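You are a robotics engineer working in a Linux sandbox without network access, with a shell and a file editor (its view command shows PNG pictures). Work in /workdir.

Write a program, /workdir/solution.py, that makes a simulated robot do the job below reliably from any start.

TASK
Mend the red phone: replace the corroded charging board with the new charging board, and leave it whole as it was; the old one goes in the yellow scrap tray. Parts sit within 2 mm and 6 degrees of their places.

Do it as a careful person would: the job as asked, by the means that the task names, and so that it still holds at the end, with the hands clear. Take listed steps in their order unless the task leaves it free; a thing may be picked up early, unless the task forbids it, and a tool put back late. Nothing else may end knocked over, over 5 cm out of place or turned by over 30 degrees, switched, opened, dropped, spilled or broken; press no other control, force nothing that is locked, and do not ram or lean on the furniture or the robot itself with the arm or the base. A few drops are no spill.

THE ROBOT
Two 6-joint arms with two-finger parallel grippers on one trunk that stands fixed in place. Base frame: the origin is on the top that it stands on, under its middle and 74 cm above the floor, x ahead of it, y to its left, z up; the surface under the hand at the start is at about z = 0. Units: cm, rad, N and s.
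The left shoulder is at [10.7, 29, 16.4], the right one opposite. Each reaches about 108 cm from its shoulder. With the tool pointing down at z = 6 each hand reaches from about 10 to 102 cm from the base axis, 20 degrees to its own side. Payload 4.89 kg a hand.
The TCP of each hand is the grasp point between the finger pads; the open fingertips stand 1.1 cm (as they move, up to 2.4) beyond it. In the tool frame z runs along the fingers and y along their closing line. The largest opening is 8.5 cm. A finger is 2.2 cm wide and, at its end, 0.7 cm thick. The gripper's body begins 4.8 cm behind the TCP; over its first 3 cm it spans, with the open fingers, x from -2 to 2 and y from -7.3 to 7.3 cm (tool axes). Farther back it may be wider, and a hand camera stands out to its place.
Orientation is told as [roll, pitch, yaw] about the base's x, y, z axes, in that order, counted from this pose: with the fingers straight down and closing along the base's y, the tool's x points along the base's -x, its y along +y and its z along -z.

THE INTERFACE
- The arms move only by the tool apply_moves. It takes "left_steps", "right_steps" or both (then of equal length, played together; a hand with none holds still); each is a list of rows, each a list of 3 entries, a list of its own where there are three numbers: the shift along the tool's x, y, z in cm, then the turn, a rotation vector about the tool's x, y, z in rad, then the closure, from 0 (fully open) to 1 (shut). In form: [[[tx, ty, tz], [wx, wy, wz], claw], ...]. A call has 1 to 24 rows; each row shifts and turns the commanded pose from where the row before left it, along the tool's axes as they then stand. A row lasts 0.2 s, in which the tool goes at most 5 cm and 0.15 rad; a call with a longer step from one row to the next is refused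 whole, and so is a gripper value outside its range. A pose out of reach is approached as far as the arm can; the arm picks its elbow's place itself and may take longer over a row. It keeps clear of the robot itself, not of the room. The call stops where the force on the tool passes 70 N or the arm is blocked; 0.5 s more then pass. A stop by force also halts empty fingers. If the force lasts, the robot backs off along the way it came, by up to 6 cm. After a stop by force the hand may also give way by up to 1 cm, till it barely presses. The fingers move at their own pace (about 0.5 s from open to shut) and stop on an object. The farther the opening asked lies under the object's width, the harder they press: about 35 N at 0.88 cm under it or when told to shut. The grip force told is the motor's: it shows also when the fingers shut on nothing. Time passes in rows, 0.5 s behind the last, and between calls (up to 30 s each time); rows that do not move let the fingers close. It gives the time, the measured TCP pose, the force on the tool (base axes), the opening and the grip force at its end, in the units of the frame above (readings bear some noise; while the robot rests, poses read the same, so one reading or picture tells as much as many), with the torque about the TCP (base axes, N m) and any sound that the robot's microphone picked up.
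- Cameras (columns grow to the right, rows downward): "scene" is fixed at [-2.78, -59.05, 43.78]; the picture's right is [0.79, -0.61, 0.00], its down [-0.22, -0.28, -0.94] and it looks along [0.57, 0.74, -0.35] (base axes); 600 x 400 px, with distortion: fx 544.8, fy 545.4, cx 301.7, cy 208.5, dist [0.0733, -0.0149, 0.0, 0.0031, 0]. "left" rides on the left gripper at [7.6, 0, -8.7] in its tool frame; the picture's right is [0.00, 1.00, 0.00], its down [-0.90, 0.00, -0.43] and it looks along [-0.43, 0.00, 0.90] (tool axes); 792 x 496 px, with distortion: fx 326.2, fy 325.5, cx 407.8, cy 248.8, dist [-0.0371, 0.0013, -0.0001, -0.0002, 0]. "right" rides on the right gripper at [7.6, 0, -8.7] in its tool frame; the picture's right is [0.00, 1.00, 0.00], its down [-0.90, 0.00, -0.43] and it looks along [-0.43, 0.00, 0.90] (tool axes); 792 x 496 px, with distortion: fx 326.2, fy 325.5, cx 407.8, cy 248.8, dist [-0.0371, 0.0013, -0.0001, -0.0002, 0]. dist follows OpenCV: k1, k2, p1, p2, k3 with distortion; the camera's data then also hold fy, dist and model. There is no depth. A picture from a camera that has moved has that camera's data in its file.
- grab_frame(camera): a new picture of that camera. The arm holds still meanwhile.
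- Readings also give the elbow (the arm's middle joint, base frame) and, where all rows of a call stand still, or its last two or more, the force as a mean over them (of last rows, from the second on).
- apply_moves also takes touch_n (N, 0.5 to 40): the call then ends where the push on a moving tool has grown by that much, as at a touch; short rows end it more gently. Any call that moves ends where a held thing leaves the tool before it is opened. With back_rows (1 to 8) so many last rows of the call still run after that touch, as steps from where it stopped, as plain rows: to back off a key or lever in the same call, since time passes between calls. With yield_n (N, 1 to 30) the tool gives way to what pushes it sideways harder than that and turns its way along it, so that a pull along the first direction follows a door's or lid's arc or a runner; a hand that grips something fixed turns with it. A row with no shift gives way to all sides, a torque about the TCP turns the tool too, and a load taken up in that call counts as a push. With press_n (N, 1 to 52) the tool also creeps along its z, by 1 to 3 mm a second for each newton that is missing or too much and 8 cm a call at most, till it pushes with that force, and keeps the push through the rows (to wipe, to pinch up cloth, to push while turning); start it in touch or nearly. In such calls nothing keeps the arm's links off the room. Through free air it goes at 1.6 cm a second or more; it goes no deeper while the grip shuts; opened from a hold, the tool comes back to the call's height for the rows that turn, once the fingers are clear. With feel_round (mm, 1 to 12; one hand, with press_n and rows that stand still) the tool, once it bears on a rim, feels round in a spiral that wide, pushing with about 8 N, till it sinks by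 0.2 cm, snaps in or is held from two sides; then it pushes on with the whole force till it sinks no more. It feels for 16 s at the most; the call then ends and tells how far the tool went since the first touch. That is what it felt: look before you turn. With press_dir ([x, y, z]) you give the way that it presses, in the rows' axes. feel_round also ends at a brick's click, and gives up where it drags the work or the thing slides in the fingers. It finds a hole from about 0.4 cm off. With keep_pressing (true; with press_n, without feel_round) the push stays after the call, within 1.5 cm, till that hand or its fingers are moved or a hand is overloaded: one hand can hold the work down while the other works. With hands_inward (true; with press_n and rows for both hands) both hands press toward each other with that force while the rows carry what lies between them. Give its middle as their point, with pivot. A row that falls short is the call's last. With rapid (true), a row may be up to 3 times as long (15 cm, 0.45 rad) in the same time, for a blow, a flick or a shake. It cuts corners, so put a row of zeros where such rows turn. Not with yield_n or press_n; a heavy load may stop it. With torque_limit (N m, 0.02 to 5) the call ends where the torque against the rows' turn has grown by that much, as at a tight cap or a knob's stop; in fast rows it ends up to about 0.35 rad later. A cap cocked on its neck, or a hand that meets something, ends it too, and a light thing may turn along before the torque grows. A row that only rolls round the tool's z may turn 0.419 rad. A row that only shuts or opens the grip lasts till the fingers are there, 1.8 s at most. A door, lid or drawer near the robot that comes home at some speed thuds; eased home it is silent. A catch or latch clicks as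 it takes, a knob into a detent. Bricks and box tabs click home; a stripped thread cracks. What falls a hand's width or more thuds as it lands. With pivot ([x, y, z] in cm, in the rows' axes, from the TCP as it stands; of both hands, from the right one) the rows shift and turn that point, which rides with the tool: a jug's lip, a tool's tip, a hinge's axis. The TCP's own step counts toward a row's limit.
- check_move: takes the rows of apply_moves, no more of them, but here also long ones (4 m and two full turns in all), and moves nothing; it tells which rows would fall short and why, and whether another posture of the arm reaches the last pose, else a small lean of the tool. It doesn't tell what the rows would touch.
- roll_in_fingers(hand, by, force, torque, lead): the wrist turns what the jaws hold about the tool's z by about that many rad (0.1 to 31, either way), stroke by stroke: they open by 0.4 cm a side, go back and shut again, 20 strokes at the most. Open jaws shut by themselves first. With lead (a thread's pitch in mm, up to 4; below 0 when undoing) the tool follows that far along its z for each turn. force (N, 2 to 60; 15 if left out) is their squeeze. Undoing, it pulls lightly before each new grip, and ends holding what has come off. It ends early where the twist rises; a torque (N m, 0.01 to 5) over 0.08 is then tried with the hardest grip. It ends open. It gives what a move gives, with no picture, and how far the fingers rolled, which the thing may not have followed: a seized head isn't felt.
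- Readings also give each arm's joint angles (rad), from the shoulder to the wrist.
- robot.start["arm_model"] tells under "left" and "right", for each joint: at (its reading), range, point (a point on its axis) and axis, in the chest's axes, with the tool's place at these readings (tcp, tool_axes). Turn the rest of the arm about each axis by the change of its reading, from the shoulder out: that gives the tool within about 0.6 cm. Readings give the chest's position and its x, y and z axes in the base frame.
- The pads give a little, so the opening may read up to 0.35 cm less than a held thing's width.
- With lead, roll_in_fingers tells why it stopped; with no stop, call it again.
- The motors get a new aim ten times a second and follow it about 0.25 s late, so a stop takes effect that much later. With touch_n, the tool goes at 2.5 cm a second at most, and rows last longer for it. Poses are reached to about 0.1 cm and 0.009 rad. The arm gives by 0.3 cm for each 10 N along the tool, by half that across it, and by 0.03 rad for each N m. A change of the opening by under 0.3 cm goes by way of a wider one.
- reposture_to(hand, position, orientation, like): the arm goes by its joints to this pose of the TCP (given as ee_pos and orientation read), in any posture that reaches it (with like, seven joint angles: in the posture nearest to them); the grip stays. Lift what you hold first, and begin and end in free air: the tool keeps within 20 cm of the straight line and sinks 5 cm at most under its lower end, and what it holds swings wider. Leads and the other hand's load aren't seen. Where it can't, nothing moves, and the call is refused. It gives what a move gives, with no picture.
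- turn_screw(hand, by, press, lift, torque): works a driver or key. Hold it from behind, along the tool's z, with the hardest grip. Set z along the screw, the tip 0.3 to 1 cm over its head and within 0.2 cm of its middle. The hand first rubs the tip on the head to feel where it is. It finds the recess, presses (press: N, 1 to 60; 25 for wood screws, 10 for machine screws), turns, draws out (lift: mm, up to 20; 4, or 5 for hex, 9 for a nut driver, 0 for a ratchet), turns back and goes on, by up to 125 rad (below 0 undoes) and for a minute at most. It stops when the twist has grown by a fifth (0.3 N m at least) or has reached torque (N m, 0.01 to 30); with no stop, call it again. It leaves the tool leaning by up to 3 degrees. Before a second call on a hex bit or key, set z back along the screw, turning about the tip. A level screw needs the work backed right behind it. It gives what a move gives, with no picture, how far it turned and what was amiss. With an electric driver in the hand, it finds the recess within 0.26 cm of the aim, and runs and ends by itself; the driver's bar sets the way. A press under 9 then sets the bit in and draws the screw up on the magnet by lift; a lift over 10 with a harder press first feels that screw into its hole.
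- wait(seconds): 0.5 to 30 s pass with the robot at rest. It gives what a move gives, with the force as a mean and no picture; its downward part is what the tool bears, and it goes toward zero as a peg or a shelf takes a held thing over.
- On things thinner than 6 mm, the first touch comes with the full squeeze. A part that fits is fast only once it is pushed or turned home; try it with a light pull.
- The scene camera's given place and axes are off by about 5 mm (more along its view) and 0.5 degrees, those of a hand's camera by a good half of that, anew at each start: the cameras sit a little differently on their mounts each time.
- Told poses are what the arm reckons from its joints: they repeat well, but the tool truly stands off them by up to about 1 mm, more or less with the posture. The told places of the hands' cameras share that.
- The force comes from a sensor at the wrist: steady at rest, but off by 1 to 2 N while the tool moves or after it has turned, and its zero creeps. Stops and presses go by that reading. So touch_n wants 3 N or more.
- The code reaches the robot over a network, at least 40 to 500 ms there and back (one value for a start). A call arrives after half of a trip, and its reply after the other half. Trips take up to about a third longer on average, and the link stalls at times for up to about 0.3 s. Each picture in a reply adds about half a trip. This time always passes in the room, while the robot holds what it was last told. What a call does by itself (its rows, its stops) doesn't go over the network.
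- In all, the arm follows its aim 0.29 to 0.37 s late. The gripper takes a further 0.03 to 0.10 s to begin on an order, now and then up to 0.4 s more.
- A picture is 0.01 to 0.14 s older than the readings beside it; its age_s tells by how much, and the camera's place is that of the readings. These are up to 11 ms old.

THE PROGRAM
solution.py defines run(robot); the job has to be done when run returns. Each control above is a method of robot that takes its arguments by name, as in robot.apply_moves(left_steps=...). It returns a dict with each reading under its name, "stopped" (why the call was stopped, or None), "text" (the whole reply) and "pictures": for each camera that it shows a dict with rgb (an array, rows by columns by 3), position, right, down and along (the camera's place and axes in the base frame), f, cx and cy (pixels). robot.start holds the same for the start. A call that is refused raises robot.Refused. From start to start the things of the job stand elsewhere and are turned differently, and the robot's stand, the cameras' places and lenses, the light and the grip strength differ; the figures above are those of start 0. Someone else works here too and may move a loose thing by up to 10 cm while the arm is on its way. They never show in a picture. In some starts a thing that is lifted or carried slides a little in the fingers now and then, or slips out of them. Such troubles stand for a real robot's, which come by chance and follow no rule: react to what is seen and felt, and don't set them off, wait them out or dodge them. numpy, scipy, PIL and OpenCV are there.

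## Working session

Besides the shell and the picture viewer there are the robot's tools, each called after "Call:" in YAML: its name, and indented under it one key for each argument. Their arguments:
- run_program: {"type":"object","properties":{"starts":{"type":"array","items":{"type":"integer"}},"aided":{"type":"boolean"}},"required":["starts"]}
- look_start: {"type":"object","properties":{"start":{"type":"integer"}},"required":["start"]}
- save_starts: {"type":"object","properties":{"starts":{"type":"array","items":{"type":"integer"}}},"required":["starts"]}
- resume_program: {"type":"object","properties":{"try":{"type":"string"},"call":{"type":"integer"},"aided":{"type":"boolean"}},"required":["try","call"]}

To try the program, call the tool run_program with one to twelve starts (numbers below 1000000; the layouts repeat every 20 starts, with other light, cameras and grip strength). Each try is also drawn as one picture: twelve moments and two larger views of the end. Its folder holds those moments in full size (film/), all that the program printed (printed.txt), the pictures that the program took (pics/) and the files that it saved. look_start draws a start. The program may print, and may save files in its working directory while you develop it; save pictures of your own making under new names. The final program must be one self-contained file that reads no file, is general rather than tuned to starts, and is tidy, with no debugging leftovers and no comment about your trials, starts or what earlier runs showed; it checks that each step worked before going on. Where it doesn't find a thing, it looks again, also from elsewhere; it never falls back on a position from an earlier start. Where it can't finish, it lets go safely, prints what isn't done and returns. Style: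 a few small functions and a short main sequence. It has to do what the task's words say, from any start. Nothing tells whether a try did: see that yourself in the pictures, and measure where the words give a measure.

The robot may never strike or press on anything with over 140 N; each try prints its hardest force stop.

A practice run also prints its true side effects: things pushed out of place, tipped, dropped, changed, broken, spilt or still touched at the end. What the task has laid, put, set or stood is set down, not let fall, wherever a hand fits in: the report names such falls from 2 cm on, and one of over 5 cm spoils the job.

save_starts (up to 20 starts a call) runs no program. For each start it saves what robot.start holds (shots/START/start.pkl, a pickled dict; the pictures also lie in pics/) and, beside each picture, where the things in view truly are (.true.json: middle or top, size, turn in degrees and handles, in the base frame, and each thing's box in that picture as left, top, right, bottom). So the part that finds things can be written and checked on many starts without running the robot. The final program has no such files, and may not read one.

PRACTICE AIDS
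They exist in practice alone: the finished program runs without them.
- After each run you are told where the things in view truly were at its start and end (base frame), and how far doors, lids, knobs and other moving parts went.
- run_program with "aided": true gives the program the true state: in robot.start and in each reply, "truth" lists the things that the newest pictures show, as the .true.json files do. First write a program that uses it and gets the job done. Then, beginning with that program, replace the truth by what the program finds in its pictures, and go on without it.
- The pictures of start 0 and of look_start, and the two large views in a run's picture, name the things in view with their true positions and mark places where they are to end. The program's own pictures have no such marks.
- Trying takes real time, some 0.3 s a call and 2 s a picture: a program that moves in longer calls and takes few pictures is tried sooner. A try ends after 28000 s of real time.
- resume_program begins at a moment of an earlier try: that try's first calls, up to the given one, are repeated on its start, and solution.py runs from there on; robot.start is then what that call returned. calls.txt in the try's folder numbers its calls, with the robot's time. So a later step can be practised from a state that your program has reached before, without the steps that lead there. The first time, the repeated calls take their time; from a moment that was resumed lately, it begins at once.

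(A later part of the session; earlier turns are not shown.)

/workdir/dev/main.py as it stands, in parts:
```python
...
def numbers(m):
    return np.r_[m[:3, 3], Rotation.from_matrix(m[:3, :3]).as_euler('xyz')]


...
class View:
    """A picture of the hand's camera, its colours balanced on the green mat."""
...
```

```bash
cd /workdir && sed -n 310,345p dev/main.py; cut -c1-215 runs/011_start2/printed.txt | sed -n 151,330p | grep -v settle
```

```text
def around(at, shift=0.25):
    """A pose and some neighbours of it, to start fits from."""
    return [at] + [at @ pose(*(shift * s * e)) for e in np.eye(3)[:2] for s in (1, -1)]


def edge_maps(image, count=12):
    """For so many directions of the normal: how near each pixel is to such an edge."""
    smooth = cv2.GaussianBlur(image, (0, 0), 0.6)
    dx, dy = cv2.Sobel(smooth, -1, 0, 1) / 8, cv2.Sobel(smooth, -1, 1, 0) / 8
    seen = cv2.erode(image.any(-1).astype(np.float32), np.ones((5, 5)))
    size = np.sqrt((dx * dx + dy * dy).sum(-1)) + 1e-3
    maps = [(norm(dx * np.cos(a) + dy * np.sin(a), axis=-1) / size) ** 8 * np.clip(size / 8, 0, 1) * seen
            for a in np.arange(count) * np.pi / count]
    return [cv2.GaussianBlur(m.astype(np.float32), (0, 0), 0.8) for m in maps]


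def search(view, part, centre, radius):
    """Rough poses for a part that lies within a radius of a point, the likeliest first."""
    size = norm(part.half)
    scale = min(6, 32 / size)
    pad, found = int(size * scale) + 1, []

    def mean_at(maps, points, yaw):
        cells = np.rint(placed(pose(yaw=yaw), points)[:, :2] * scale).astype(int) + pad
        return sum(m[i:i + len(m) - 2 * pad, j:j + len(m) - 2 * pad] for m, (i, j) in zip(maps, cells)) / len(cells)

    for z in MAT + part.height + np.array([0, 1, 2, 3]):
        image, steps = view.from_above(pose(*centre, z), radius + size, scale)
        edges, steps = edge_maps(image), steps[pad:-pad]
        colours = {c: likeness(image, COLOURS[c]) for c in part.spots}
        best, best_yaw = np.zeros((2, len(steps), len(steps)), np.float32)
        for yaw in np.arange(0, np.pi if part.two_way else 2 * np.pi, 1.8 / (size * scale)):
            bins = np.rint((part.facing + yaw) / np.pi * len(edges)).astype(int) % len(edges)
            score = mean_at([edges[b] for b in bins], part.rim, yaw)
            for colour, spots in part.spots.items():
  #154 268.4 put_in/lower_into_seat/press n=4 [38.9, 24.71, 4.9] [-0.002, 0.021, 1.574] F [-1.2, -2.8, 11.8] gap 5.21 45.0  
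  #155 270.5 put_in/release/fingers n=1 [38.91, 24.7, 4.91] [0.0, 0.021, 1.574] F [0.1, 0.3, 0.9] gap 5.95 0.0  
  #156 272.2 put_in/release/rise/go n=3 [38.9, 24.71, 7.3] [0.0, 0.03, 1.574] F [0.5, -0.5, 0.0] gap 5.95 0.1  
  #157 274.1 put_in/press_home/go n=1 [38.94, 24.68, 7.55] [-0.002, -0.005, 1.583] F [0.6, -1.1, 0.5] gap 0.0 36.0  
  #158 275.6 put_in/press_home/go n=2 [38.9, 24.6, 6.24] [-0.002, 0.004, 1.576] F [-0.3, -1.0, 1.1] gap 0.0 36.1  
  #159 278.6 put_in/press_home/feel_down n=10 [38.89, 24.63, 5.58] [-0.002, -0.007, 1.578] F [0.2, 0.4, 1.3] gap 0.0 35.4  row 10 (right hand): the force on the tool changed by as much as
  #160 280.5 put_in/press_home/press n=4 [38.89, 24.64, 5.57] [-0.002, -0.007, 1.578] F [-2.2, -3.5, 13.6] gap 0.0 34.9  
  #161 282.2 put_in/press_home/rise/go n=3 [38.88, 24.62, 7.72] [-0.002, -0.007, 1.578] F [0.8, -0.4, 0.0] gap 0.0 36.3  
  #162 284.1 put_in/is_seated/go n=1 [38.9, 24.61, 7.38] [0.0, 0.002, 1.583] F [0.1, 1.3, 0.0] gap 8.5 0.0  
 FIT v35 new board put_in/is_seated (array([38.976, 24.672,  3.165,  0.009, -0.   ,  0.008]), [0.82], 'hand', array([-0.022,  0.119, -4.189,  0.015,  0.002, -0.004])) ('TRUE', [38.9, 24.7, 3.0], -90.0, 0, [2.8, 3.2]
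== put_in flex strip t=284.1
  #164 286.5 put_in/pick/go n=3 [47.55, 23.71, 7.16] [0.0, 0.003, 1.574] F [0.6, 0.1, -1.0] gap 1.93 0.0  
 FIT v36 flex strip put_in/pick/seen_at (array([47.548, 18.868,  1.537,  0.   ,  0.   ,  0.005]), [0.93], 'hand', array([-0.141, -4.799, -5.613,  0.007,  0.002,  0.003])) ('TRUE', [47.5, 18.9, 1.2], -90.0, 0, [0.8, 
  #167 291.4 put_in/pick/feel_down n=8 [47.51, 23.71, 3.37] [-0.002, 0.004, 1.574] F [0.1, -0.8, 0.0] gap 1.93 0.0  
  #168 292.6 put_in/pick n=1 [47.51, 23.72, 3.55] [0.007, 0.004, 1.574] F [-0.5, -1.4, -1.5] gap 1.93 0.0  
 FIT v37 flex strip put_in/pick/seen_at (array([47.546, 18.86 ,  1.523,  0.   ,  0.   ,  0.004]), [0.92], 'hand', array([-0.069, -4.837, -2.049,  0.007, -0.006,  0.002])) ('TRUE', [47.5, 18.9, 1.2], -90.0, 0, [0.8, 
  #170 295.3 put_in/pick/fingers n=3 [47.52, 23.73, 3.54] [0.007, 0.0, 1.574] F [-0.4, -0.9, -1.6] gap 1.29 37.6  
  #171 298.0 put_in/pick/rise/go n=8 [47.56, 23.69, 7.34] [0.007, 0.0, 1.574] F [-0.1, -0.3, -0.3] gap 1.29 38.0  
  #172 299.6 put_in/carry/go n=3 [39.0, 23.65, 7.19] [0.007, 0.0, 1.573] F [0.2, -0.5, -1.1] gap 1.29 38.3  
 FIT v38 flex strip put_in/measure_hold (array([39.04 , 18.778,  5.204, -0.003,  0.   ,  0.002]), [0.88], 'hand', array([-0.036, -4.87 , -1.985,  0.001, -0.006, -0.   ])) ('TRUE', [39.0, 18.8, 4.9], -90.0, 0, [4.5, 
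  #176 306.1 put_in/lower_into_seat/feel_down n=9 [38.98, 23.7, 5.67] [0.005, 0.002, 1.572] F [-0.3, -0.8, 0.1] gap 1.29 38.2 snap row 9 (right hand): the force on the tool changed by as much as 
  #177 308.0 put_in/lower_into_seat/press n=4 [38.98, 23.71, 5.66] [0.003, 0.004, 1.574] F [-5.3, -4.3, 13.0] gap 1.29 38.5  
  #178 309.9 put_in/release/fingers n=1 [38.98, 23.71, 5.66] [0.003, 0.004, 1.574] F [-0.3, -0.6, -0.7] gap 1.99 0.0 pop 
  #179 311.6 put_in/release/rise/go n=3 [39.03, 23.69, 7.76] [0.003, 0.004, 1.574] F [0.7, -0.8, -0.8] gap 1.99 0.1  
  #180 313.6 put_in/is_seated/go n=1 [39.01, 23.7, 7.92] [0.003, -0.002, 1.581] F [0.9, -0.9, -0.6] gap 8.5 0.1  
 FIT v39 flex strip put_in/is_seated (array([39.031, 18.852,  3.546,  0.009,  0.001,  0.   ]), [0.91], 'hand', array([-0.117, -4.837, -4.361,  0.011, -0.002, -0.009])) ('TRUE', [38.9, 18.8, 3.3], -90.0, 0, [2.9, 3.6
== put_in speaker t=313.6
  #182 316.2 put_in/pick/go n=4 [28.56, 25.54, 6.49] [0.0, -0.002, 1.573] F [1.2, -0.8, -0.9] gap 6.33 0.0  
 FIT v40 speaker put_in/pick/seen_at (array([28.537, 25.57 ,  1.353, -0.   ,  0.   , -0.002]), [0.76], 'hand', array([-0.062,  0.07 , -5.107,  0.001,  0.   , -0.004])) ('TRUE', [28.5, 25.5, 1.1], -90.0, 0, [0.8, 1.5
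  #190 328.2 put_in/pick/feel_down n=10 [28.47, 25.55, 2.61] [0.002, 0.007, 1.572] F [-0.4, 0.0, 0.0] gap 6.33 0.0  row 10 (right hand): the force on the tool changed by as much as
  #191 329.4 put_in/pick n=1 [28.59, 25.64, 2.79] [0.002, -0.002, 1.572] F [-0.3, 0.4, -0.9] gap 6.33 0.1  
 FIT v41 speaker put_in/pick/seen_at (array([28.542, 25.523,  1.441,  0.   ,  0.   , -0.002]), [0.72], 'hand', array([-0.134, -0.096, -1.355,  0.002, -0.   , -0.004])) ('TRUE', [28.5, 25.5, 1.1], -90.0, 0, [0.8, 1.5
  #193 332.1 put_in/pick/fingers n=3 [28.58, 25.64, 2.81] [-0.009, -0.002, 1.572] F [-0.8, 0.4, -0.9] gap 5.6 41.8  
  #194 334.7 put_in/pick/rise/go n=8 [28.56, 25.56, 6.44] [-0.009, -0.002, 1.572] F [0.0, -0.1, -1.0] gap 5.6 42.0  
  #195 336.6 put_in/carry/go n=4 [38.99, 24.74, 6.48] [-0.005, -0.002, 1.581] F [-0.8, 0.1, -1.6] gap 5.6 42.2  
 FIT v42 speaker put_in/measure_hold (array([39.054, 24.732,  5.038, -0.   ,  0.002,  0.011]), [0.68], 'hand', array([-0.036,  0.001, -1.441,  0.003,  0.01 ,  0.   ])) ('TRUE', [39.0, 24.6, 4.8], -89.0, 1, [4.5, 5.2
  #198 342.4 put_in/lower_into_seat/feel_down n=12 [38.93, 24.66, 5.22] [-0.009, 0.002, 1.581] F [0.2, 1.3, -1.5] gap 5.6 42.2 snap row 12 (right hand): the force on the tool changed by as much as
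  #199 344.2 put_in/lower_into_seat/press n=4 [38.93, 24.65, 5.22] [-0.007, 0.0, 1.574] F [-2.8, 0.3, 11.0] gap 5.6 42.4  
  #200 346.5 put_in/release/fingers n=1 [38.94, 24.66, 5.21] [-0.005, 0.005, 1.575] F [-0.4, 0.4, -0.2] gap 6.33 0.0  
  #201 348.2 put_in/release/rise/go n=3 [38.92, 24.59, 7.21] [-0.01, 0.005, 1.581] F [0.2, 0.2, -0.8] gap 6.33 0.1  
  #202 349.4 put_in/is_seated/go n=1 [38.92, 24.57, 7.74] [-0.002, 0.005, 1.581] F [0.0, -0.6, -1.1] gap 8.5 0.1  
 FIT v43 speaker put_in/is_seated (array([38.964, 24.604,  3.803,  0.009, -0.002,  0.011]), [0.79], 'hand', array([-0.036,  0.066, -3.889,  0.018,  0.001,  0.002])) ('TRUE', [38.9, 24.5, 3.6], -89.0, 0, [3.2, 3.9]) 
== put_in connector cover t=349.4
  #204 352.3 put_in/pick/go n=5 [29.09, 13.66, 6.78] [-0.004, -0.005, 1.572] F [0.3, -0.1, 0.3] gap 5.11 0.0  
 FIT v44 connector cover put_in/pick/seen_at (array([29.191, 13.454,  1.435,  0.   , -0.   ,  0.005]), [0.68], 'hand', array([-0.003, -0.192, -5.348,  0.001,  0.003,  0.005])) ('TRUE', [29.1, 13.4, 1.1], -90.0, 0, [
  #208 359.1 put_in/pick/feel_down n=11 [29.15, 13.65, 2.87] [0.0, -0.002, 1.573] F [-1.0, 0.0, 1.9] gap 5.11 0.5  
  #209 360.3 put_in/pick n=1 [29.15, 13.66, 2.88] [0.0, 0.007, 1.573] F [-0.9, 0.6, -0.3] gap 5.11 0.1  
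 FIT v45 connector cover put_in/pick/seen_at (array([29.18 , 13.459,  1.395,  0.001, -0.   ,  0.006]), [0.68], 'hand', array([-0.062, -0.203, -1.426,  0.011,  0.   ,  0.005])) ('TRUE', [29.1, 13.4, 1.1], -90.0, 0, [
  #211 363.0 put_in/pick/fingers n=3 [29.16, 13.69, 2.99] [0.0, 0.005, 1.573] F [-0.9, 0.5, 2.2] gap 4.41 42.1  
  #212 365.6 put_in/pick/rise/go n=8 [29.2, 13.7, 6.61] [0.0, 0.005, 1.573] F [-0.2, -0.1, -1.1] gap 4.41 43.4  
  #213 367.5 put_in/carry/go n=4 [38.82, 14.05, 6.76] [0.002, 0.005, 1.573] F [-0.7, -0.4, -0.3] gap 4.41 42.6  
 FIT v46 connector cover put_in/measure_hold (array([38.91 , 13.876,  5.053,  0.025, -0.001,  0.007]), [0.74], 'hand', array([-0.039, -0.133, -1.676,  0.035, -0.001,  0.006])) ('TRUE', [38.9, 13.8, 4.9], -90.0, 0, [
  #221 379.4 put_in/lower_into_seat/feel_down n=11 [38.92, 14.06, 5.44] [0.002, 0.03, 1.562] F [0.0, 1.1, 0.7] gap 4.41 42.8 snap row 11 (right hand): the force on the tool changed by as much as
  #222 381.3 put_in/lower_into_seat/press n=4 [38.92, 14.05, 5.44] [0.002, 0.03, 1.564] F [-2.7, 0.1, 11.7] gap 4.41 42.4  
  #223 383.7 put_in/release/fingers n=1 [38.92, 14.05, 5.44] [0.002, 0.03, 1.564] F [-0.3, -0.7, 0.7] gap 5.11 0.2  
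  #224 385.3 put_in/release/rise/go n=3 [38.92, 13.91, 7.53] [0.0, 0.03, 1.564] F [-0.7, -0.1, 0.3] gap 5.11 0.1  
  #225 386.6 put_in/is_seated/go n=1 [38.83, 14.03, 7.83] [0.0, 0.004, 1.573] F [-0.7, -0.5, 0.0] gap 8.5 0.0  
 FIT v47 connector cover put_in/is_seated (array([38.99 , 13.733,  3.876,  0.009, -0.   ,  0.   ]), [0.86], 'hand', array([ 0.077, -0.212, -3.935,  0.016,  0.001, -0.001])) ('TRUE', [38.9, 13.8, 3.6], -90.0, 0, [3.2
connector cover: it does not lie flat in its seat
  #227 388.8 put_in/pick/locate/look_at/go n=2 [38.86, 16.98, 16.01] [-0.002, 0.004, 1.573] F [-0.7, -1.6, 0.4] gap 8.5 0.1  
 FIT v48 connector cover put_in/pick/locate (array([39.008, 13.789,  3.82 ,  0.04 , -0.008, -0.007]), [0.9], 'hand', array([  0.061,  -3.076, -12.151,   0.046,  -0.007,  -0.009])) ('TRUE', [38.9, 13.8, 3.6], -90.0, 
  #229 391.5 put_in/pick/locate/look_at/go n=2 [39.0, 13.83, 9.36] [0.002, -0.007, 1.572] F [-0.4, -0.4, 0.7] gap 8.5 0.0  
  #231 393.6 put_in/pick/locate/look_at/go n=2 [38.95, 20.8, 9.32] [0.004, 0.002, 1.572] F [-0.2, -0.9, 0.3] gap 8.5 0.1  
 FIT v50 connector cover put_in/pick/locate (array([39.01 , 13.781,  3.768,  0.019,  0.001,  0.001]), [0.88, 0.7], 'hand', array([-0.01 , -7.005, -5.531,  0.022, -0.001, -0.   ])) ('TRUE', [38.9, 13.8, 3.6], -90.0, 
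  #233 396.4 put_in/pick/go n=3 [39.06, 14.0, 7.2] [0.004, -0.003, 1.572] F [-0.7, -0.5, 1.0] gap 5.11 0.2  
 FIT v51 connector cover put_in/pick/seen_at (array([39.   , 13.746,  3.882,  0.   , -0.   , -0.001]), [0.92], 'hand', array([-0.169, -0.206, -3.291,  0.003, -0.002, -0.003])) ('TRUE', [38.9, 13.8, 3.6], -90.0, 0, [
  #241 407.9 put_in/pick/feel_down n=11 [39.04, 13.95, 5.27] [-0.004, 0.0, 1.573] F [0.3, 0.1, 1.6] gap 5.11 0.3  
  #242 409.2 put_in/pick n=1 [38.94, 13.97, 5.33] [-0.003, 0.0, 1.564] F [-0.3, 0.4, -0.8] gap 5.11 0.2  
 FIT v52 connector cover put_in/pick/seen_at (array([38.991, 13.78 ,  3.833,  0.001, -0.   , -0.002]), [0.93], 'hand', array([-0.064, -0.165, -1.421,  0.004,  0.005,  0.005])) ('TRUE', [38.9, 13.8, 3.6], -90.0, 0, [
  #244 411.9 put_in/pick/fingers n=3 [38.95, 13.96, 5.4] [0.0, 0.0, 1.564] F [-0.8, 0.3, 2.3] gap 4.41 42.9 pop 
  #245 413.6 put_in/pick/rise/go n=3 [38.99, 13.93, 6.65] [-0.002, 0.0, 1.564] F [0.1, -0.2, -0.4] gap 4.41 42.7  
  #246 414.8 put_in/carry/go n=1 [38.81, 14.01, 6.72] [-0.002, 0.0, 1.573] F [-0.1, -0.6, -0.3] gap 4.41 42.4  
 FIT v53 connector cover put_in/measure_hold (array([38.845, 13.938,  5.077,  0.032, -0.003,  0.004]), [0.71], 'hand', array([-0.038, -0.087, -1.637,  0.035,  0.   ,  0.003])) ('TRUE', [38.8, 13.8, 4.9], -90.0, 0, [
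  #250 421.8 put_in/lower_into_seat/feel_down n=12 [38.89, 13.96, 5.5] [0.0, 0.035, 1.564] F [-0.3, 0.3, 1.1] gap 4.41 42.8  row 12 (right hand): the force on the tool changed by as much as
  #251 423.7 put_in/lower_into_seat/press n=4 [38.9, 13.94, 5.41] [0.0, 0.028, 1.564] F [-2.1, 0.8, 11.5] gap 4.41 42.5  
  #252 425.5 put_in/release/fingers n=1 [38.9, 13.94, 5.41] [0.0, 0.028, 1.564] F [0.3, 0.9, -0.5] gap 5.11 0.1  
  #253 427.2 put_in/release/rise/go n=3 [38.9, 13.85, 7.46] [0.0, 0.028, 1.564] F [0.4, -0.1, -0.8] gap 5.11 0.0  
  #254 429.1 put_in/press_home/go n=1 [38.88, 13.84, 8.27] [0.0, 0.005, 1.574] F [0.4, -0.1, -0.8] gap 0.0 36.6  
  #255 430.6 put_in/press_home/go n=2 [38.77, 13.83, 7.02] [0.0, -0.003, 1.574] F [0.8, 0.5, 0.5] gap 0.0 36.1  
  #256 433.8 put_in/press_home/feel_down n=10 [38.85, 13.82, 6.29] [-0.001, -0.003, 1.574] F [-0.6, 0.2, 0.9] gap 0.0 34.9 snap row 10 (right hand): the force on the tool changed by as much as
  #257 435.6 put_in/press_home/press n=4 [38.86, 13.83, 6.26] [-0.001, -0.003, 1.574] F [-3.2, -3.0, 14.5] gap 0.0 35.0  
  #258 437.1 put_in/press_home/rise/go n=2 [38.88, 13.87, 7.76] [-0.001, -0.003, 1.574] F [-0.9, 0.1, -1.5] gap 0.0 35.9  
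  #259 439.0 put_in/is_seated/go n=1 [38.88, 13.98, 7.89] [0.005, 0.003, 1.574] F [-0.7, -0.5, -1.4] gap 8.5 0.0  
 FIT v54 connector cover put_in/is_seated (array([38.954, 13.699,  3.873,  0.012, -0.   , -0.001]), [0.9], 'hand', array([-0.021, -0.225, -4.007,  0.019, -0.004, -0.005])) ('TRUE', [38.9, 13.7, 3.6], -90.0, 0, [3.2,
== put_in coil t=439.0
  #261 442.2 put_in/pick/go n=7 [47.91, 34.62, 6.57] [-0.002, 0.004, 1.574] F [-1.1, 0.0, -0.5] gap 6.44 0.0  
 FIT v55 coil put_in/pick/seen_at (array([47.942, 34.603,  1.717, -0.   , -0.001, -0.003]), [0.73], 'hand', array([-0.062,  0.02 , -4.785,  0.005,  0.002, -0.007])) ('TRUE', [47.9, 34.6, 1.3], -90.0, 0, [0.8, 1.8]) 
  #266 450.8 put_in/pick/feel_down n=13 [47.91, 34.62, 2.56] [0.0, -0.007, 1.566] F [0.2, 0.3, 1.4] gap 6.44 0.5  
  #267 452.0 put_in/pick n=1 [47.99, 34.61, 2.86] [0.0, 0.002, 1.574] F [0.4, 0.1, -0.8] gap 6.44 0.1  
 FIT v56 coil put_in/pick/seen_at (array([47.941, 34.595,  1.732,  0.   , -0.001, -0.002]), [0.77], 'hand', array([-0.112,  0.01 , -1.057,  0.007, -0.001, -0.005])) ('TRUE', [47.9, 34.6, 1.3], -90.0, 0, [0.8, 1.8]) 
  #269 454.9 put_in/pick/fingers n=3 [47.93, 34.62, 2.84] [0.002, 0.002, 1.574] F [0.4, 0.0, -1.0] gap 5.71 42.3  
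  #270 457.5 put_in/pick/rise/go n=8 [47.94, 34.62, 6.6] [0.002, 0.002, 1.574] F [0.1, -0.2, -0.2] gap 5.71 42.0  
  #271 460.0 put_in/carry/go n=7 [38.79, 18.98, 6.6] [0.0, 0.002, 1.574] F [-0.4, 0.5, 0.1] gap 5.71 42.4  
 FIT v57 coil put_in/measure_hold (array([38.866, 18.967,  5.516, -0.   , -0.004,  0.002]), [0.76], 'hand', array([-0.028,  0.011, -1.064,  0.006, -0.004, -0.002])) ('TRUE', [38.8, 18.9, 5.1], -90.0, 0, [4.6, 5.5]) 
  #278 471.5 put_in/lower_into_seat/feel_down n=16 [38.88, 18.82, 4.86] [0.0, 0.005, 1.576] F [-0.2, -2.0, -2.6] gap 5.71 42.4 snap row 16 (right hand): the force on the tool changed by as much as
  #279 473.4 put_in/lower_into_seat/press n=4 [38.88, 18.83, 4.85] [0.0, 0.007, 1.578] F [-4.6, -9.1, 13.2] gap 5.71 42.6  
  #280 475.6 put_in/release/fingers n=1 [38.88, 18.84, 4.85] [-0.002, 0.007, 1.578] F [0.2, 0.4, -0.1] gap 6.44 0.1  
  #281 477.3 put_in/release/rise/go n=3 [38.88, 18.93, 7.24] [0.005, 0.005, 1.569] F [0.1, 0.5, -0.2] gap 6.44 0.1  
  #282 478.6 put_in/is_seated/go n=1 [38.88, 18.91, 7.49] [0.003, -0.002, 1.58] F [0.1, -0.4, -0.5] gap 8.5 0.0  
 FIT v58 coil put_in/is_seated (array([38.963, 18.836,  3.761,  0.005, -0.   ,  0.005]), [0.72], 'hand', array([-0.   , -0.059, -3.73 ,  0.007, -0.002, -0.004])) ('TRUE', [38.9, 18.8, 3.3], -90.0, 0, [2.8, 3.8]) 0.2
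== put_in back shell t=478.6
  #284 481.6 put_in/pick/go n=6 [38.94, 39.61, 7.18] [-0.002, 0.002, 1.571] F [0.0, -0.5, -0.4] gap 2.69 0.1  
 FIT v59 back shell put_in/pick/seen_at (array([38.926, 39.215,  2.451,  0.001, -0.001, -0.003]), [0.78], 'hand', array([-0.132, -0.389, -4.7  ,  0.005,  0.002, -0.003])) ('TRUE', [38.9, 39.2, 2.3], -90.0, 0, [0.8, 
  #291 491.0 put_in/pick/feel_down n=5 [38.88, 39.69, 4.8] [-0.002, -0.004, 1.566] F [-0.2, -0.4, 0.2] gap 2.69 0.0  
  #292 492.2 put_in/pick n=1 [38.94, 39.57, 5.0] [-0.002, -0.005, 1.564] F [0.2, 0.5, -0.5] gap 2.69 0.2  
 FIT v60 back shell put_in/pick/seen_at (array([38.905, 39.226,  2.4  ,  0.002, -0.002, -0.002]), [0.78], 'hand', array([-0.132, -0.354, -2.554,  0.001, -0.   ,  0.005])) ('TRUE', [38.9, 39.2, 2.3], -90.0, 0, [0.8, 
  #294 494.7 put_in/pick/fingers n=3 [38.93, 39.57, 5.02] [-0.002, -0.005, 1.564] F [0.3, -0.6, 0.2] gap 1.99 42.5  
  #295 497.4 put_in/pick/rise/go n=8 [38.93, 39.57, 8.75] [-0.002, -0.005, 1.565] F [-0.2, 0.0, -0.9] gap 1.99 42.0  
  #296 499.8 put_in/carry/go n=7 [38.83, 18.86, 8.84] [-0.002, -0.004, 1.574] F [-0.1, 0.0, -0.4] gap 1.99 42.4  
 FIT v61 back shell put_in/measure_hold (array([38.885, 18.474,  6.233,  0.002, -0.008,  0.005]), [0.73], 'hand', array([-0.054, -0.355, -2.573,  0.004, -0.005,  0.003])) ('TRUE', [38.8, 18.5, 6.1], -90.0, 0, [4.6, 
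  #304 513.1 put_in/lower_into_seat/feel_down n=18 [38.9, 18.77, 6.68] [-0.002, -0.004, 1.571] F [-0.5, 0.1, -0.1] gap 1.99 42.5 snap row 18 (right hand): the force on the tool changed by as much as
  #305 515.0 put_in/lower_into_seat/press n=4 [38.91, 18.77, 6.68] [-0.002, -0.004, 1.571] F [-2.5, -2.1, 11.1] gap 1.99 41.8  
  #306 516.9 put_in/release/fingers n=1 [38.91, 18.77, 6.68] [-0.002, -0.004, 1.571] F [-0.1, 1.2, -0.3] gap 2.76 0.0  
  #307 518.3 put_in/release/rise/go n=2 [38.9, 18.78, 7.78] [-0.002, -0.004, 1.571] F [0.0, 1.0, -0.3] gap 2.76 0.1  
  #308 520.3 put_in/is_seated/go n=1 [38.79, 18.98, 8.86] [0.0, 0.005, 1.571] F [-0.6, 0.1, -1.0] gap 8.5 0.0  
 FIT v62 back shell put_in/is_seated (array([38.961, 18.414,  4.09 ,  0.   , -0.006,  0.002]), [0.81], 'hand', array([ 0.092, -0.494, -4.753,  0.01 , -0.004,  0.003])) ('TRUE', [38.9, 18.4, 3.9], -90.0, 0, [2.5, 5.4
back shell: it does not lie flat in its seat
  #310 522.5 put_in/pick/locate/look_at/go n=2 [38.81, 21.43, 15.98] [-0.002, -0.002, 1.571] F [-0.5, 0.1, -0.3] gap 8.5 0.0  
 FIT v63 back shell put_in/pick/locate (array([38.987, 18.41 ,  4.106,  0.002, -0.001,  0.001]), [0.81], 'hand', array([  0.078,  -2.993, -11.835,   0.004,   0.   ,   0.002])) ('TRUE', [38.9, 18.4, 3.9], -90.0, 0, [
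  #312 525.5 put_in/pick/locate/look_at/go n=2 [38.98, 16.71, 13.32] [0.0, -0.003, 1.571] F [-0.2, 0.4, -0.5] gap 8.5 0.0  
  #314 527.6 put_in/pick/locate/look_at/go n=2 [38.99, 25.13, 13.35] [0.0, 0.002, 1.569] F [-0.7, 0.5, -0.9] gap 8.5 0.0  
 FIT v65 back shell put_in/pick/locate (array([38.97 , 18.396,  4.116,  0.003, -0.015,  0.001]), [0.78, 0.81], 'hand', array([-0.113, -6.792, -9.222,  0.005, -0.013,  0.002])) ('TRUE', [38.9, 18.4, 3.9], -90.0, 0, [
  #316 530.7 put_in/pick/go n=3 [39.03, 18.87, 8.62] [-0.002, 0.0, 1.571] F [-0.4, 0.7, -0.2] gap 2.73 0.0  
 FIT v66 back shell put_in/pick/seen_at (array([38.961, 18.406,  4.106,  0.001, -0.001,  0.002]), [0.77], 'hand', array([-0.119, -0.423, -4.505,  0.006,  0.001,  0.003])) ('TRUE', [38.9, 18.4, 3.9], -90.0, 0, [2.5, 
  #321 537.6 put_in/pick/feel_down n=5 [39.0, 18.86, 6.5] [-0.002, -0.007, 1.579] F [-1.3, -1.6, 0.2] gap 2.73 0.3  
  #322 538.9 put_in/pick n=1 [38.87, 18.79, 6.69] [-0.002, 0.002, 1.569] F [0.0, -0.9, -0.3] gap 2.73 0.0  
 FIT v67 back shell put_in/pick/seen_at (array([38.951, 18.41 ,  4.124,  0.   , -0.002,  0.002]), [0.8], 'hand', array([-0.008, -0.358, -2.557,  0.006,  0.   ,  0.003])) ('TRUE', [38.9, 18.4, 3.9], -90.0, 0, [2.5, 5
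  #324 541.5 put_in/pick/fingers n=3 [38.89, 18.79, 6.7] [-0.002, 0.002, 1.571] F [0.5, -1.0, 0.0] gap 1.99 41.2  
  #325 543.6 put_in/pick/rise/go n=5 [38.87, 18.77, 8.68] [-0.002, 0.002, 1.571] F [0.3, -0.1, -1.5] gap 1.99 41.2 pop 
  #326 544.8 put_in/carry/go n=1 [38.79, 18.9, 8.8] [-0.002, 0.002, 1.571] F [0.1, -1.3, -1.7] gap 1.99 41.1  
 FIT v68 back shell put_in/measure_hold (array([38.833, 18.507,  6.171,  0.004, -0.007,  0.001]), [0.73], 'hand', array([-0.048, -0.363, -2.582,  0.009, -0.004,  0.002])) ('TRUE', [38.8, 18.5, 6.0], -90.0, 0, [4.6, 
```

```bash
cd /workdir && cat > dev/t3.py <<'E'
import sys,pickle,time,types,glob,os; sys.path.insert(0,'dev')
from main import *
np.set_printoptions(precision=3, suppress=True, linewidth=200)
def load(run,n):
    d=pickle.load(open(f'runs/{run}/v{n:03d}.pkl','rb')); p=dict(d['pic']); p['rgb']=cv2.imdecode(p['rgb'],1)
    h=types.SimpleNamespace(gap=d['gap'],told_mount=d['told'],mount=d['mount'])
    v=View(h,p); v.who=d['who']; v.truth=d['truth']; v.n=n
    return v
def show(v): return (255*np.clip(v.rgb/255.,0,1)**0.66).astype(np.uint8)[:,:,::-1]
E
python3 - <<'E'
import sys; sys.path.insert(0,'dev')
from t3 import *
ims=[]
for run,n in (('011_start2',8),('011_start2',14),('011_start2',20),('011_start1',20)):
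    v=load(run,n); print(v.who, numbers(v.at))
    ims.append(show(v)[::-1,::-1])
cv2.imwrite('dev/o.png',np.vstack([np.hstack(ims[:2]),np.hstack(ims[2:])]))
E
```

```text
take_out/free_spot/look_at [38.949 26.398 31.942 -0.003  0.005 -0.002]
take_out/free_spot/look_at [38.998 21.652 31.88  -0.007 -0.    -0.001]
take_out/free_spot/look_at [39.024 26.662 31.918 -0.004  0.006 -0.003]
take_out/free_spot/look_at [33.785 16.714 31.856 -0.002  0.002  0.001]
```

View /workdir/dev/o.png

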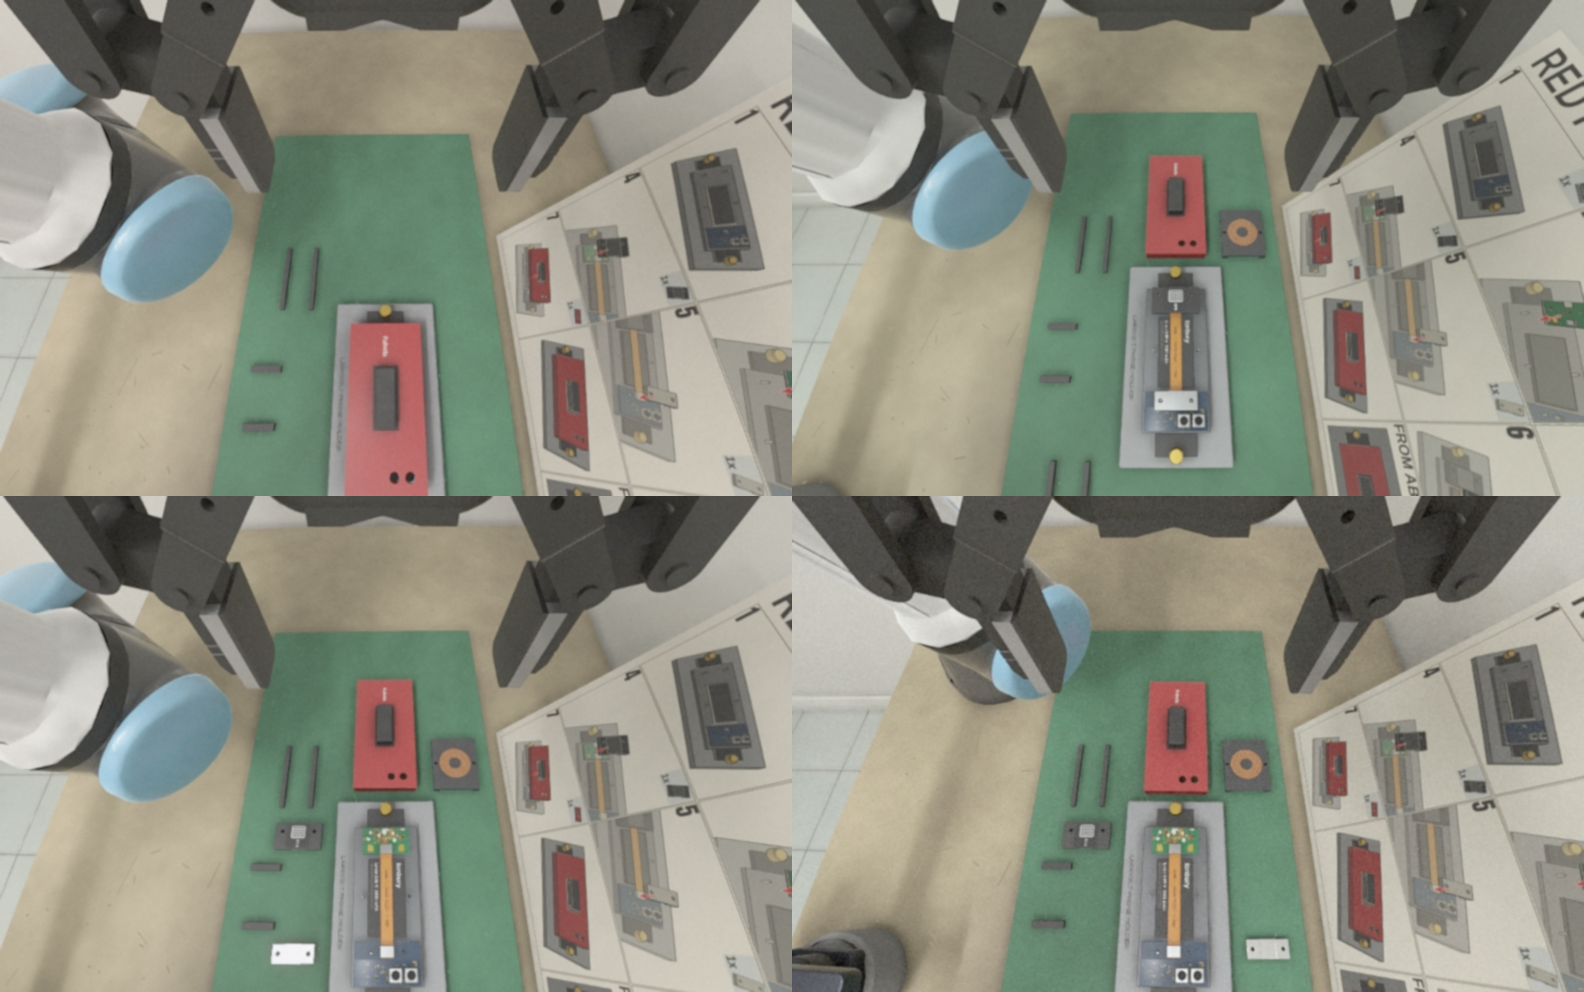

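View /workdir/start0/pics/000_scene.png

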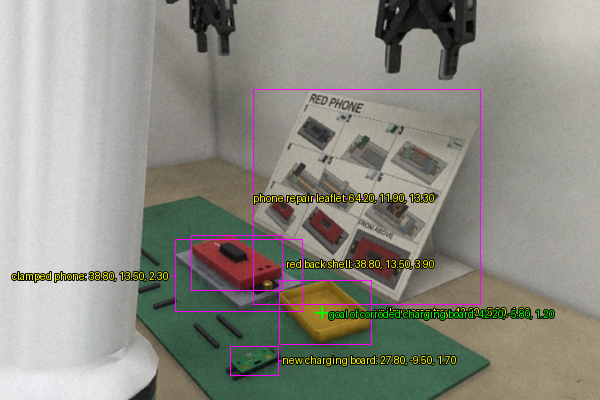

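```bash
cd /workdir && cat dev/e9.py; cut -c1-200 runs/012_start1/printed.txt | head -130; head -5 runs/011_start1/calls.txt | cut -c1-300
```

```text
def run(robot):
    import pickle
    hand = Hand(robot, 'right'); log=[]
    cmd=[hand.pose.copy()]
    def step(d,n=1,tag='',**kw):
        rows=[[(TOOL_AXES @ np.array(d[:3])/n).tolist(), (TOOL_AXES @ np.array(d[3:])/n).tolist(), 0.0]]*n
        r=robot.apply_moves(right_steps=rows,**kw); hand.note(r)
        for i in range(n):
            m=np.eye(4); m[:3,3]=np.array(d[:3])/n; m[:3,:3]=Rotation.from_rotvec(np.array(d[3:])/n).as_matrix(); cmd[0]=cmd[0]@m
        print(tag,d,'err',np.round(between(cmd[0],hand.pose),3).tolist(),r['right_joint angles'],r['right_wrist_force'])
    step([0,0,0,0,0,np.pi/2],12)
    step(list(np.round(between(cmd[0],pose(36,10,12))[:3],2))+[0,0,0],8)
    for d in ([0.03,0,0],[-0.03,0,0],[0,0.03,0],[0,-0.03,0]):
        for k in range(5): step(d+[0,0,0])
    for k in range(3): step([0,0,-0.3,0,0,0],3,'down')
    step([0,0,0.9,0,0,0],2,'up')
    for k in range(3): step([0,0,-0.3,0,0,0],3,'down',touch_n=5)
    for ax in (3,4,5):
        for s in (1,1,1,-1,-1,-1):
            d=[0]*6; d[ax]=0.002*s; step(d)
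    step([0]*6,3,'rest')
 [0, 0, 0, 0, 0, 1.5707963267948966] err [0.03, 0.0, 0.02, 0.002, 0.002, 0.001] [0.265, 0.108, 0.0, 1.571, 1.679, 1.569, -1.307] [-3.0, -1.5, 3.0]
 [np.float64(-18.09), np.float64(24.92), np.float64(-18.16), 0, 0, 0] err [-0.06, 0.04, -0.03, -0.002, 0.002, 0.0] [0.824, 0.358, 0.0, 1.751, 2.105, 1.571, -0.747] [-2.6, -1.6, 3.2]
 [0.03, 0, 0, 0, 0, 0] err [-0.05, 0.04, 0.01, 0.002, 0.002, 0.0] [0.822, 0.356, 0.0, 1.751, 2.108, 1.567, -0.749] [-2.8, -1.4, 3.2]
 [0.03, 0, 0, 0, 0, 0] err [0.03, 0.02, 0.02, 0.002, 0.002, 0.0] [0.82, 0.356, 0.0, 1.751, 2.107, 1.567, -0.75] [-2.9, -1.5, 3.2]
 [0.03, 0, 0, 0, 0, 0] err [-0.0, 0.02, 0.02, 0.002, 0.002, 0.0] [0.82, 0.356, 0.0, 1.751, 2.107, 1.567, -0.75] [-2.9, -1.2, 3.2]
 [0.03, 0, 0, 0, 0, 0] err [-0.03, 0.02, 0.02, 0.002, 0.002, 0.0] [0.82, 0.356, 0.0, 1.751, 2.107, 1.567, -0.75] [-3.5, -1.5, 2.9]
 [0.03, 0, 0, 0, 0, 0] err [0.02, 0.01, 0.01, 0.002, 0.002, 0.0] [0.819, 0.358, 0.0, 1.749, 2.107, 1.567, -0.752] [-3.5, -1.5, 3.0]
 [-0.03, 0, 0, 0, 0, 0] err [0.04, 0.01, -0.0, 0.002, 0.002, 0.0] [0.819, 0.358, 0.0, 1.749, 2.107, 1.567, -0.752] [-3.3, -1.3, 3.0]
 [-0.03, 0, 0, 0, 0, 0] err [-0.02, 0.04, -0.0, 0.002, 0.002, 0.0] [0.82, 0.356, 0.0, 1.751, 2.108, 1.567, -0.75] [-3.1, -1.3, 3.0]
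 [-0.03, 0, 0, 0, 0, 0] err [0.01, 0.04, -0.0, 0.002, 0.002, 0.0] [0.82, 0.356, 0.0, 1.751, 2.108, 1.567, -0.75] [-3.1, -1.2, 3.1]
 [-0.03, 0, 0, 0, 0, 0] err [0.04, 0.04, -0.0, 0.002, 0.002, 0.0] [0.82, 0.356, 0.0, 1.751, 2.108, 1.567, -0.75] [-2.8, -1.5, 3.0]
 [-0.03, 0, 0, 0, 0, 0] err [-0.02, 0.03, -0.01, 0.002, 0.002, 0.0] [0.822, 0.356, 0.0, 1.752, 2.108, 1.567, -0.749] [-2.9, -1.4, 3.0]
 [0, 0.03, 0, 0, 0, 0] err [-0.02, -0.01, -0.01, 0.002, 0.002, 0.0] [0.822, 0.356, 0.0, 1.752, 2.108, 1.567, -0.749] [-3.2, -1.0, 3.1]
 [0, 0.03, 0, 0, 0, 0] err [-0.02, -0.04, -0.01, 0.002, 0.002, 0.0] [0.822, 0.356, 0.0, 1.752, 2.108, 1.567, -0.749] [-3.3, -1.1, 3.1]
 [0, 0.03, 0, 0, 0, 0] err [-0.01, 0.05, -0.0, 0.002, 0.002, 0.0] [0.824, 0.358, 0.0, 1.749, 2.107, 1.567, -0.749] [-2.6, -1.1, 3.6]
 [0, 0.03, 0, 0, 0, 0] err [-0.01, 0.02, -0.0, 0.002, 0.002, 0.0] [0.824, 0.358, 0.0, 1.749, 2.107, 1.567, -0.749] [-3.2, -1.2, 3.7]
 [0, 0.03, 0, 0, 0, 0] err [-0.01, -0.01, -0.0, 0.002, 0.002, 0.0] [0.824, 0.358, 0.0, 1.749, 2.107, 1.567, -0.749] [-3.3, -1.2, 3.5]
 [0, -0.03, 0, 0, 0, 0] err [-0.01, 0.02, -0.0, 0.002, 0.002, 0.0] [0.824, 0.358, 0.0, 1.749, 2.107, 1.567, -0.749] [-3.1, -0.8, 3.7]
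 [0, -0.03, 0, 0, 0, 0] err [-0.01, 0.05, -0.0, 0.002, 0.002, 0.0] [0.824, 0.358, 0.0, 1.749, 2.107, 1.567, -0.749] [-3.3, -1.3, 3.8]
 [0, -0.03, 0, 0, 0, 0] err [-0.01, 0.08, -0.0, 0.002, 0.002, 0.0] [0.824, 0.358, 0.0, 1.749, 2.107, 1.567, -0.749] [-3.2, -0.9, 3.7]
 [0, -0.03, 0, 0, 0, 0] err [-0.04, 0.0, -0.02, 0.002, 0.002, 0.0] [0.822, 0.356, 0.0, 1.752, 2.108, 1.567, -0.749] [-2.8, -1.0, 3.7]
 [0, -0.03, 0, 0, 0, 0] err [-0.04, 0.03, -0.02, 0.002, 0.002, 0.0] [0.822, 0.356, 0.0, 1.752, 2.108, 1.567, -0.749] [-3.1, -0.7, 3.7]
down [0, 0, -0.3, 0, 0, 0] err [-0.02, 0.05, -0.02, 0.002, 0.002, 0.0] [0.822, 0.36, 0.0, 1.756, 2.115, 1.567, -0.749] [-3.0, -1.4, 3.1]
down [0, 0, -0.3, 0, 0, 0] err [-0.03, 0.06, -0.03, 0.002, 0.002, 0.0] [0.822, 0.365, 0.0, 1.758, 2.122, 1.567, -0.749] [-3.3, -1.0, 3.2]
down [0, 0, -0.3, 0, 0, 0] err [-0.04, 0.06, -0.05, 0.002, 0.002, 0.0] [0.822, 0.368, 0.0, 1.761, 2.131, 1.567, -0.749] [-3.2, -1.6, 3.3]
up [0, 0, 0.9, 0, 0, 0] err [-0.05, 0.06, -0.04, 0.002, 0.002, 0.0] [0.822, 0.356, 0.0, 1.752, 2.108, 1.567, -0.749] [-3.1, -0.6, 2.7]
down [0, 0, -0.3, 0, 0, 0] err [-0.05, 0.07, 0.06, 0.002, 0.002, 0.0] [0.822, 0.36, 0.0, 1.754, 2.114, 1.567, -0.749] [0.0, 0.6, 0.4]
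down [0, 0, -0.3, 0, 0, 0] err [-0.02, 0.01, 0.02, 0.002, 0.002, 0.0] [0.822, 0.363, 0.0, 1.759, 2.122, 1.567, -0.75] [-0.2, -0.6, 0.5]
down [0, 0, -0.3, 0, 0, 0] err [-0.01, 0.02, -0.01, 0.002, 0.002, 0.0] [0.822, 0.367, 0.0, 1.763, 2.129, 1.567, -0.75] [0.3, 0.1, -0.5]
 [0, 0, 0, 0.002, 0, 0] err [-0.01, 0.02, 0.01, 0.0, 0.002, 0.0] [0.822, 0.367, 0.0, 1.763, 2.129, 1.567, -0.75] [0.5, 0.3, 0.0]
 [0, 0, 0, 0.002, 0, 0] err [-0.01, 0.02, -0.0, -0.002, 0.002, 0.0] [0.822, 0.367, 0.0, 1.763, 2.129, 1.567, -0.75] [0.6, 0.3, 0.0]
 [0, 0, 0, 0.002, 0, 0] err [-0.01, 0.02, -0.0, -0.004, 0.002, 0.0] [0.822, 0.367, 0.0, 1.763, 2.129, 1.567, -0.75] [0.8, 0.2, 0.6]
 [0, 0, 0, -0.002, 0, 0] err [-0.01, 0.02, -0.0, -0.002, 0.002, 0.0] [0.822, 0.367, 0.0, 1.763, 2.129, 1.567, -0.75] [0.6, 0.2, 0.0]
 [0, 0, 0, -0.002, 0, 0] err [-0.01, 0.02, -0.0, 0.0, 0.002, 0.0] [0.822, 0.367, 0.0, 1.763, 2.129, 1.567, -0.75] [0.4, 0.1, 0.0]
 [0, 0, 0, -0.002, 0, 0] err [-0.01, 0.02, -0.0, 0.002, 0.002, 0.0] [0.822, 0.367, 0.0, 1.763, 2.129, 1.567, -0.75] [0.1, 0.3, 0.1]
 [0, 0, 0, 0, 0.002, 0] err [-0.01, 0.02, -0.0, 0.002, -0.0, 0.0] [0.822, 0.367, 0.0, 1.763, 2.129, 1.567, -0.75] [0.2, 0.4, -0.3]
 [0, 0, 0, 0, 0.002, 0] err [-0.01, 0.02, -0.0, 0.002, -0.002, 0.0] [0.822, 0.367, 0.0, 1.763, 2.129, 1.567, -0.75] [0.3, 0.3, -0.1]
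 [0, 0, 0, 0, 0.002, 0] err [-0.01, 0.02, -0.0, 0.002, -0.004, 0.0] [0.822, 0.367, 0.0, 1.763, 2.129, 1.567, -0.75] [0.3, 0.2, 0.3]
 [0, 0, 0, 0, -0.002, 0] err [-0.01, 0.02, -0.0, 0.002, -0.002, 0.0] [0.822, 0.367, 0.0, 1.763, 2.129, 1.567, -0.75] [0.5, 0.2, 0.4]
 [0, 0, 0, 0, -0.002, 0] err [-0.01, 0.02, -0.0, 0.002, -0.0, 0.0] [0.822, 0.367, 0.0, 1.763, 2.129, 1.567, -0.75] [0.3, 0.3, -0.1]
 [0, 0, 0, 0, -0.002, 0] err [-0.01, 0.02, -0.0, 0.002, 0.002, 0.0] [0.822, 0.367, 0.0, 1.763, 2.129, 1.567, -0.75] [0.6, 0.1, 0.0]
 [0, 0, 0, 0, 0, 0.002] err [-0.01, 0.02, -0.0, 0.002, 0.002, -0.002] [0.822, 0.367, 0.0, 1.763, 2.129, 1.567, -0.75] [0.3, -0.1, 0.0]
 [0, 0, 0, 0, 0, 0.002] err [-0.01, 0.02, -0.0, 0.002, 0.002, -0.004] [0.822, 0.367, 0.0, 1.763, 2.129, 1.567, -0.75] [0.1, 0.3, -0.1]
 [0, 0, 0, 0, 0, 0.002] err [-0.01, 0.02, -0.0, 0.002, 0.002, -0.006] [0.822, 0.367, 0.0, 1.763, 2.129, 1.567, -0.75] [1.0, -0.1, 0.0]
 [0, 0, 0, 0, 0, -0.002] err [-0.01, 0.02, -0.0, 0.002, 0.002, -0.004] [0.822, 0.367, 0.0, 1.763, 2.129, 1.567, -0.75] [0.6, 0.0, 0.1]
 [0, 0, 0, 0, 0, -0.002] err [-0.01, 0.02, -0.0, 0.002, 0.002, -0.002] [0.822, 0.367, 0.0, 1.763, 2.129, 1.567, -0.75] [0.4, 0.1, 0.1]
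 [0, 0, 0, 0, 0, -0.002] err [-0.01, 0.02, -0.0, 0.002, 0.002, 0.0] [0.822, 0.367, 0.0, 1.763, 2.129, 1.567, -0.75] [0.6, 0.3, 0.4]
rest [0, 0, 0, 0, 0, 0] err [-0.01, 0.02, -0.0, 0.002, 0.002, 0.0] [0.822, 0.367, 0.0, 1.763, 2.129, 1.567, -0.75] [0.3, 0.1, -0.1]
1 1.2 s apply_moves
2 3.5 s apply_moves
3 4.4 s apply_moves
4 6.5 s apply_moves
5 6.6 s grab_frame
```

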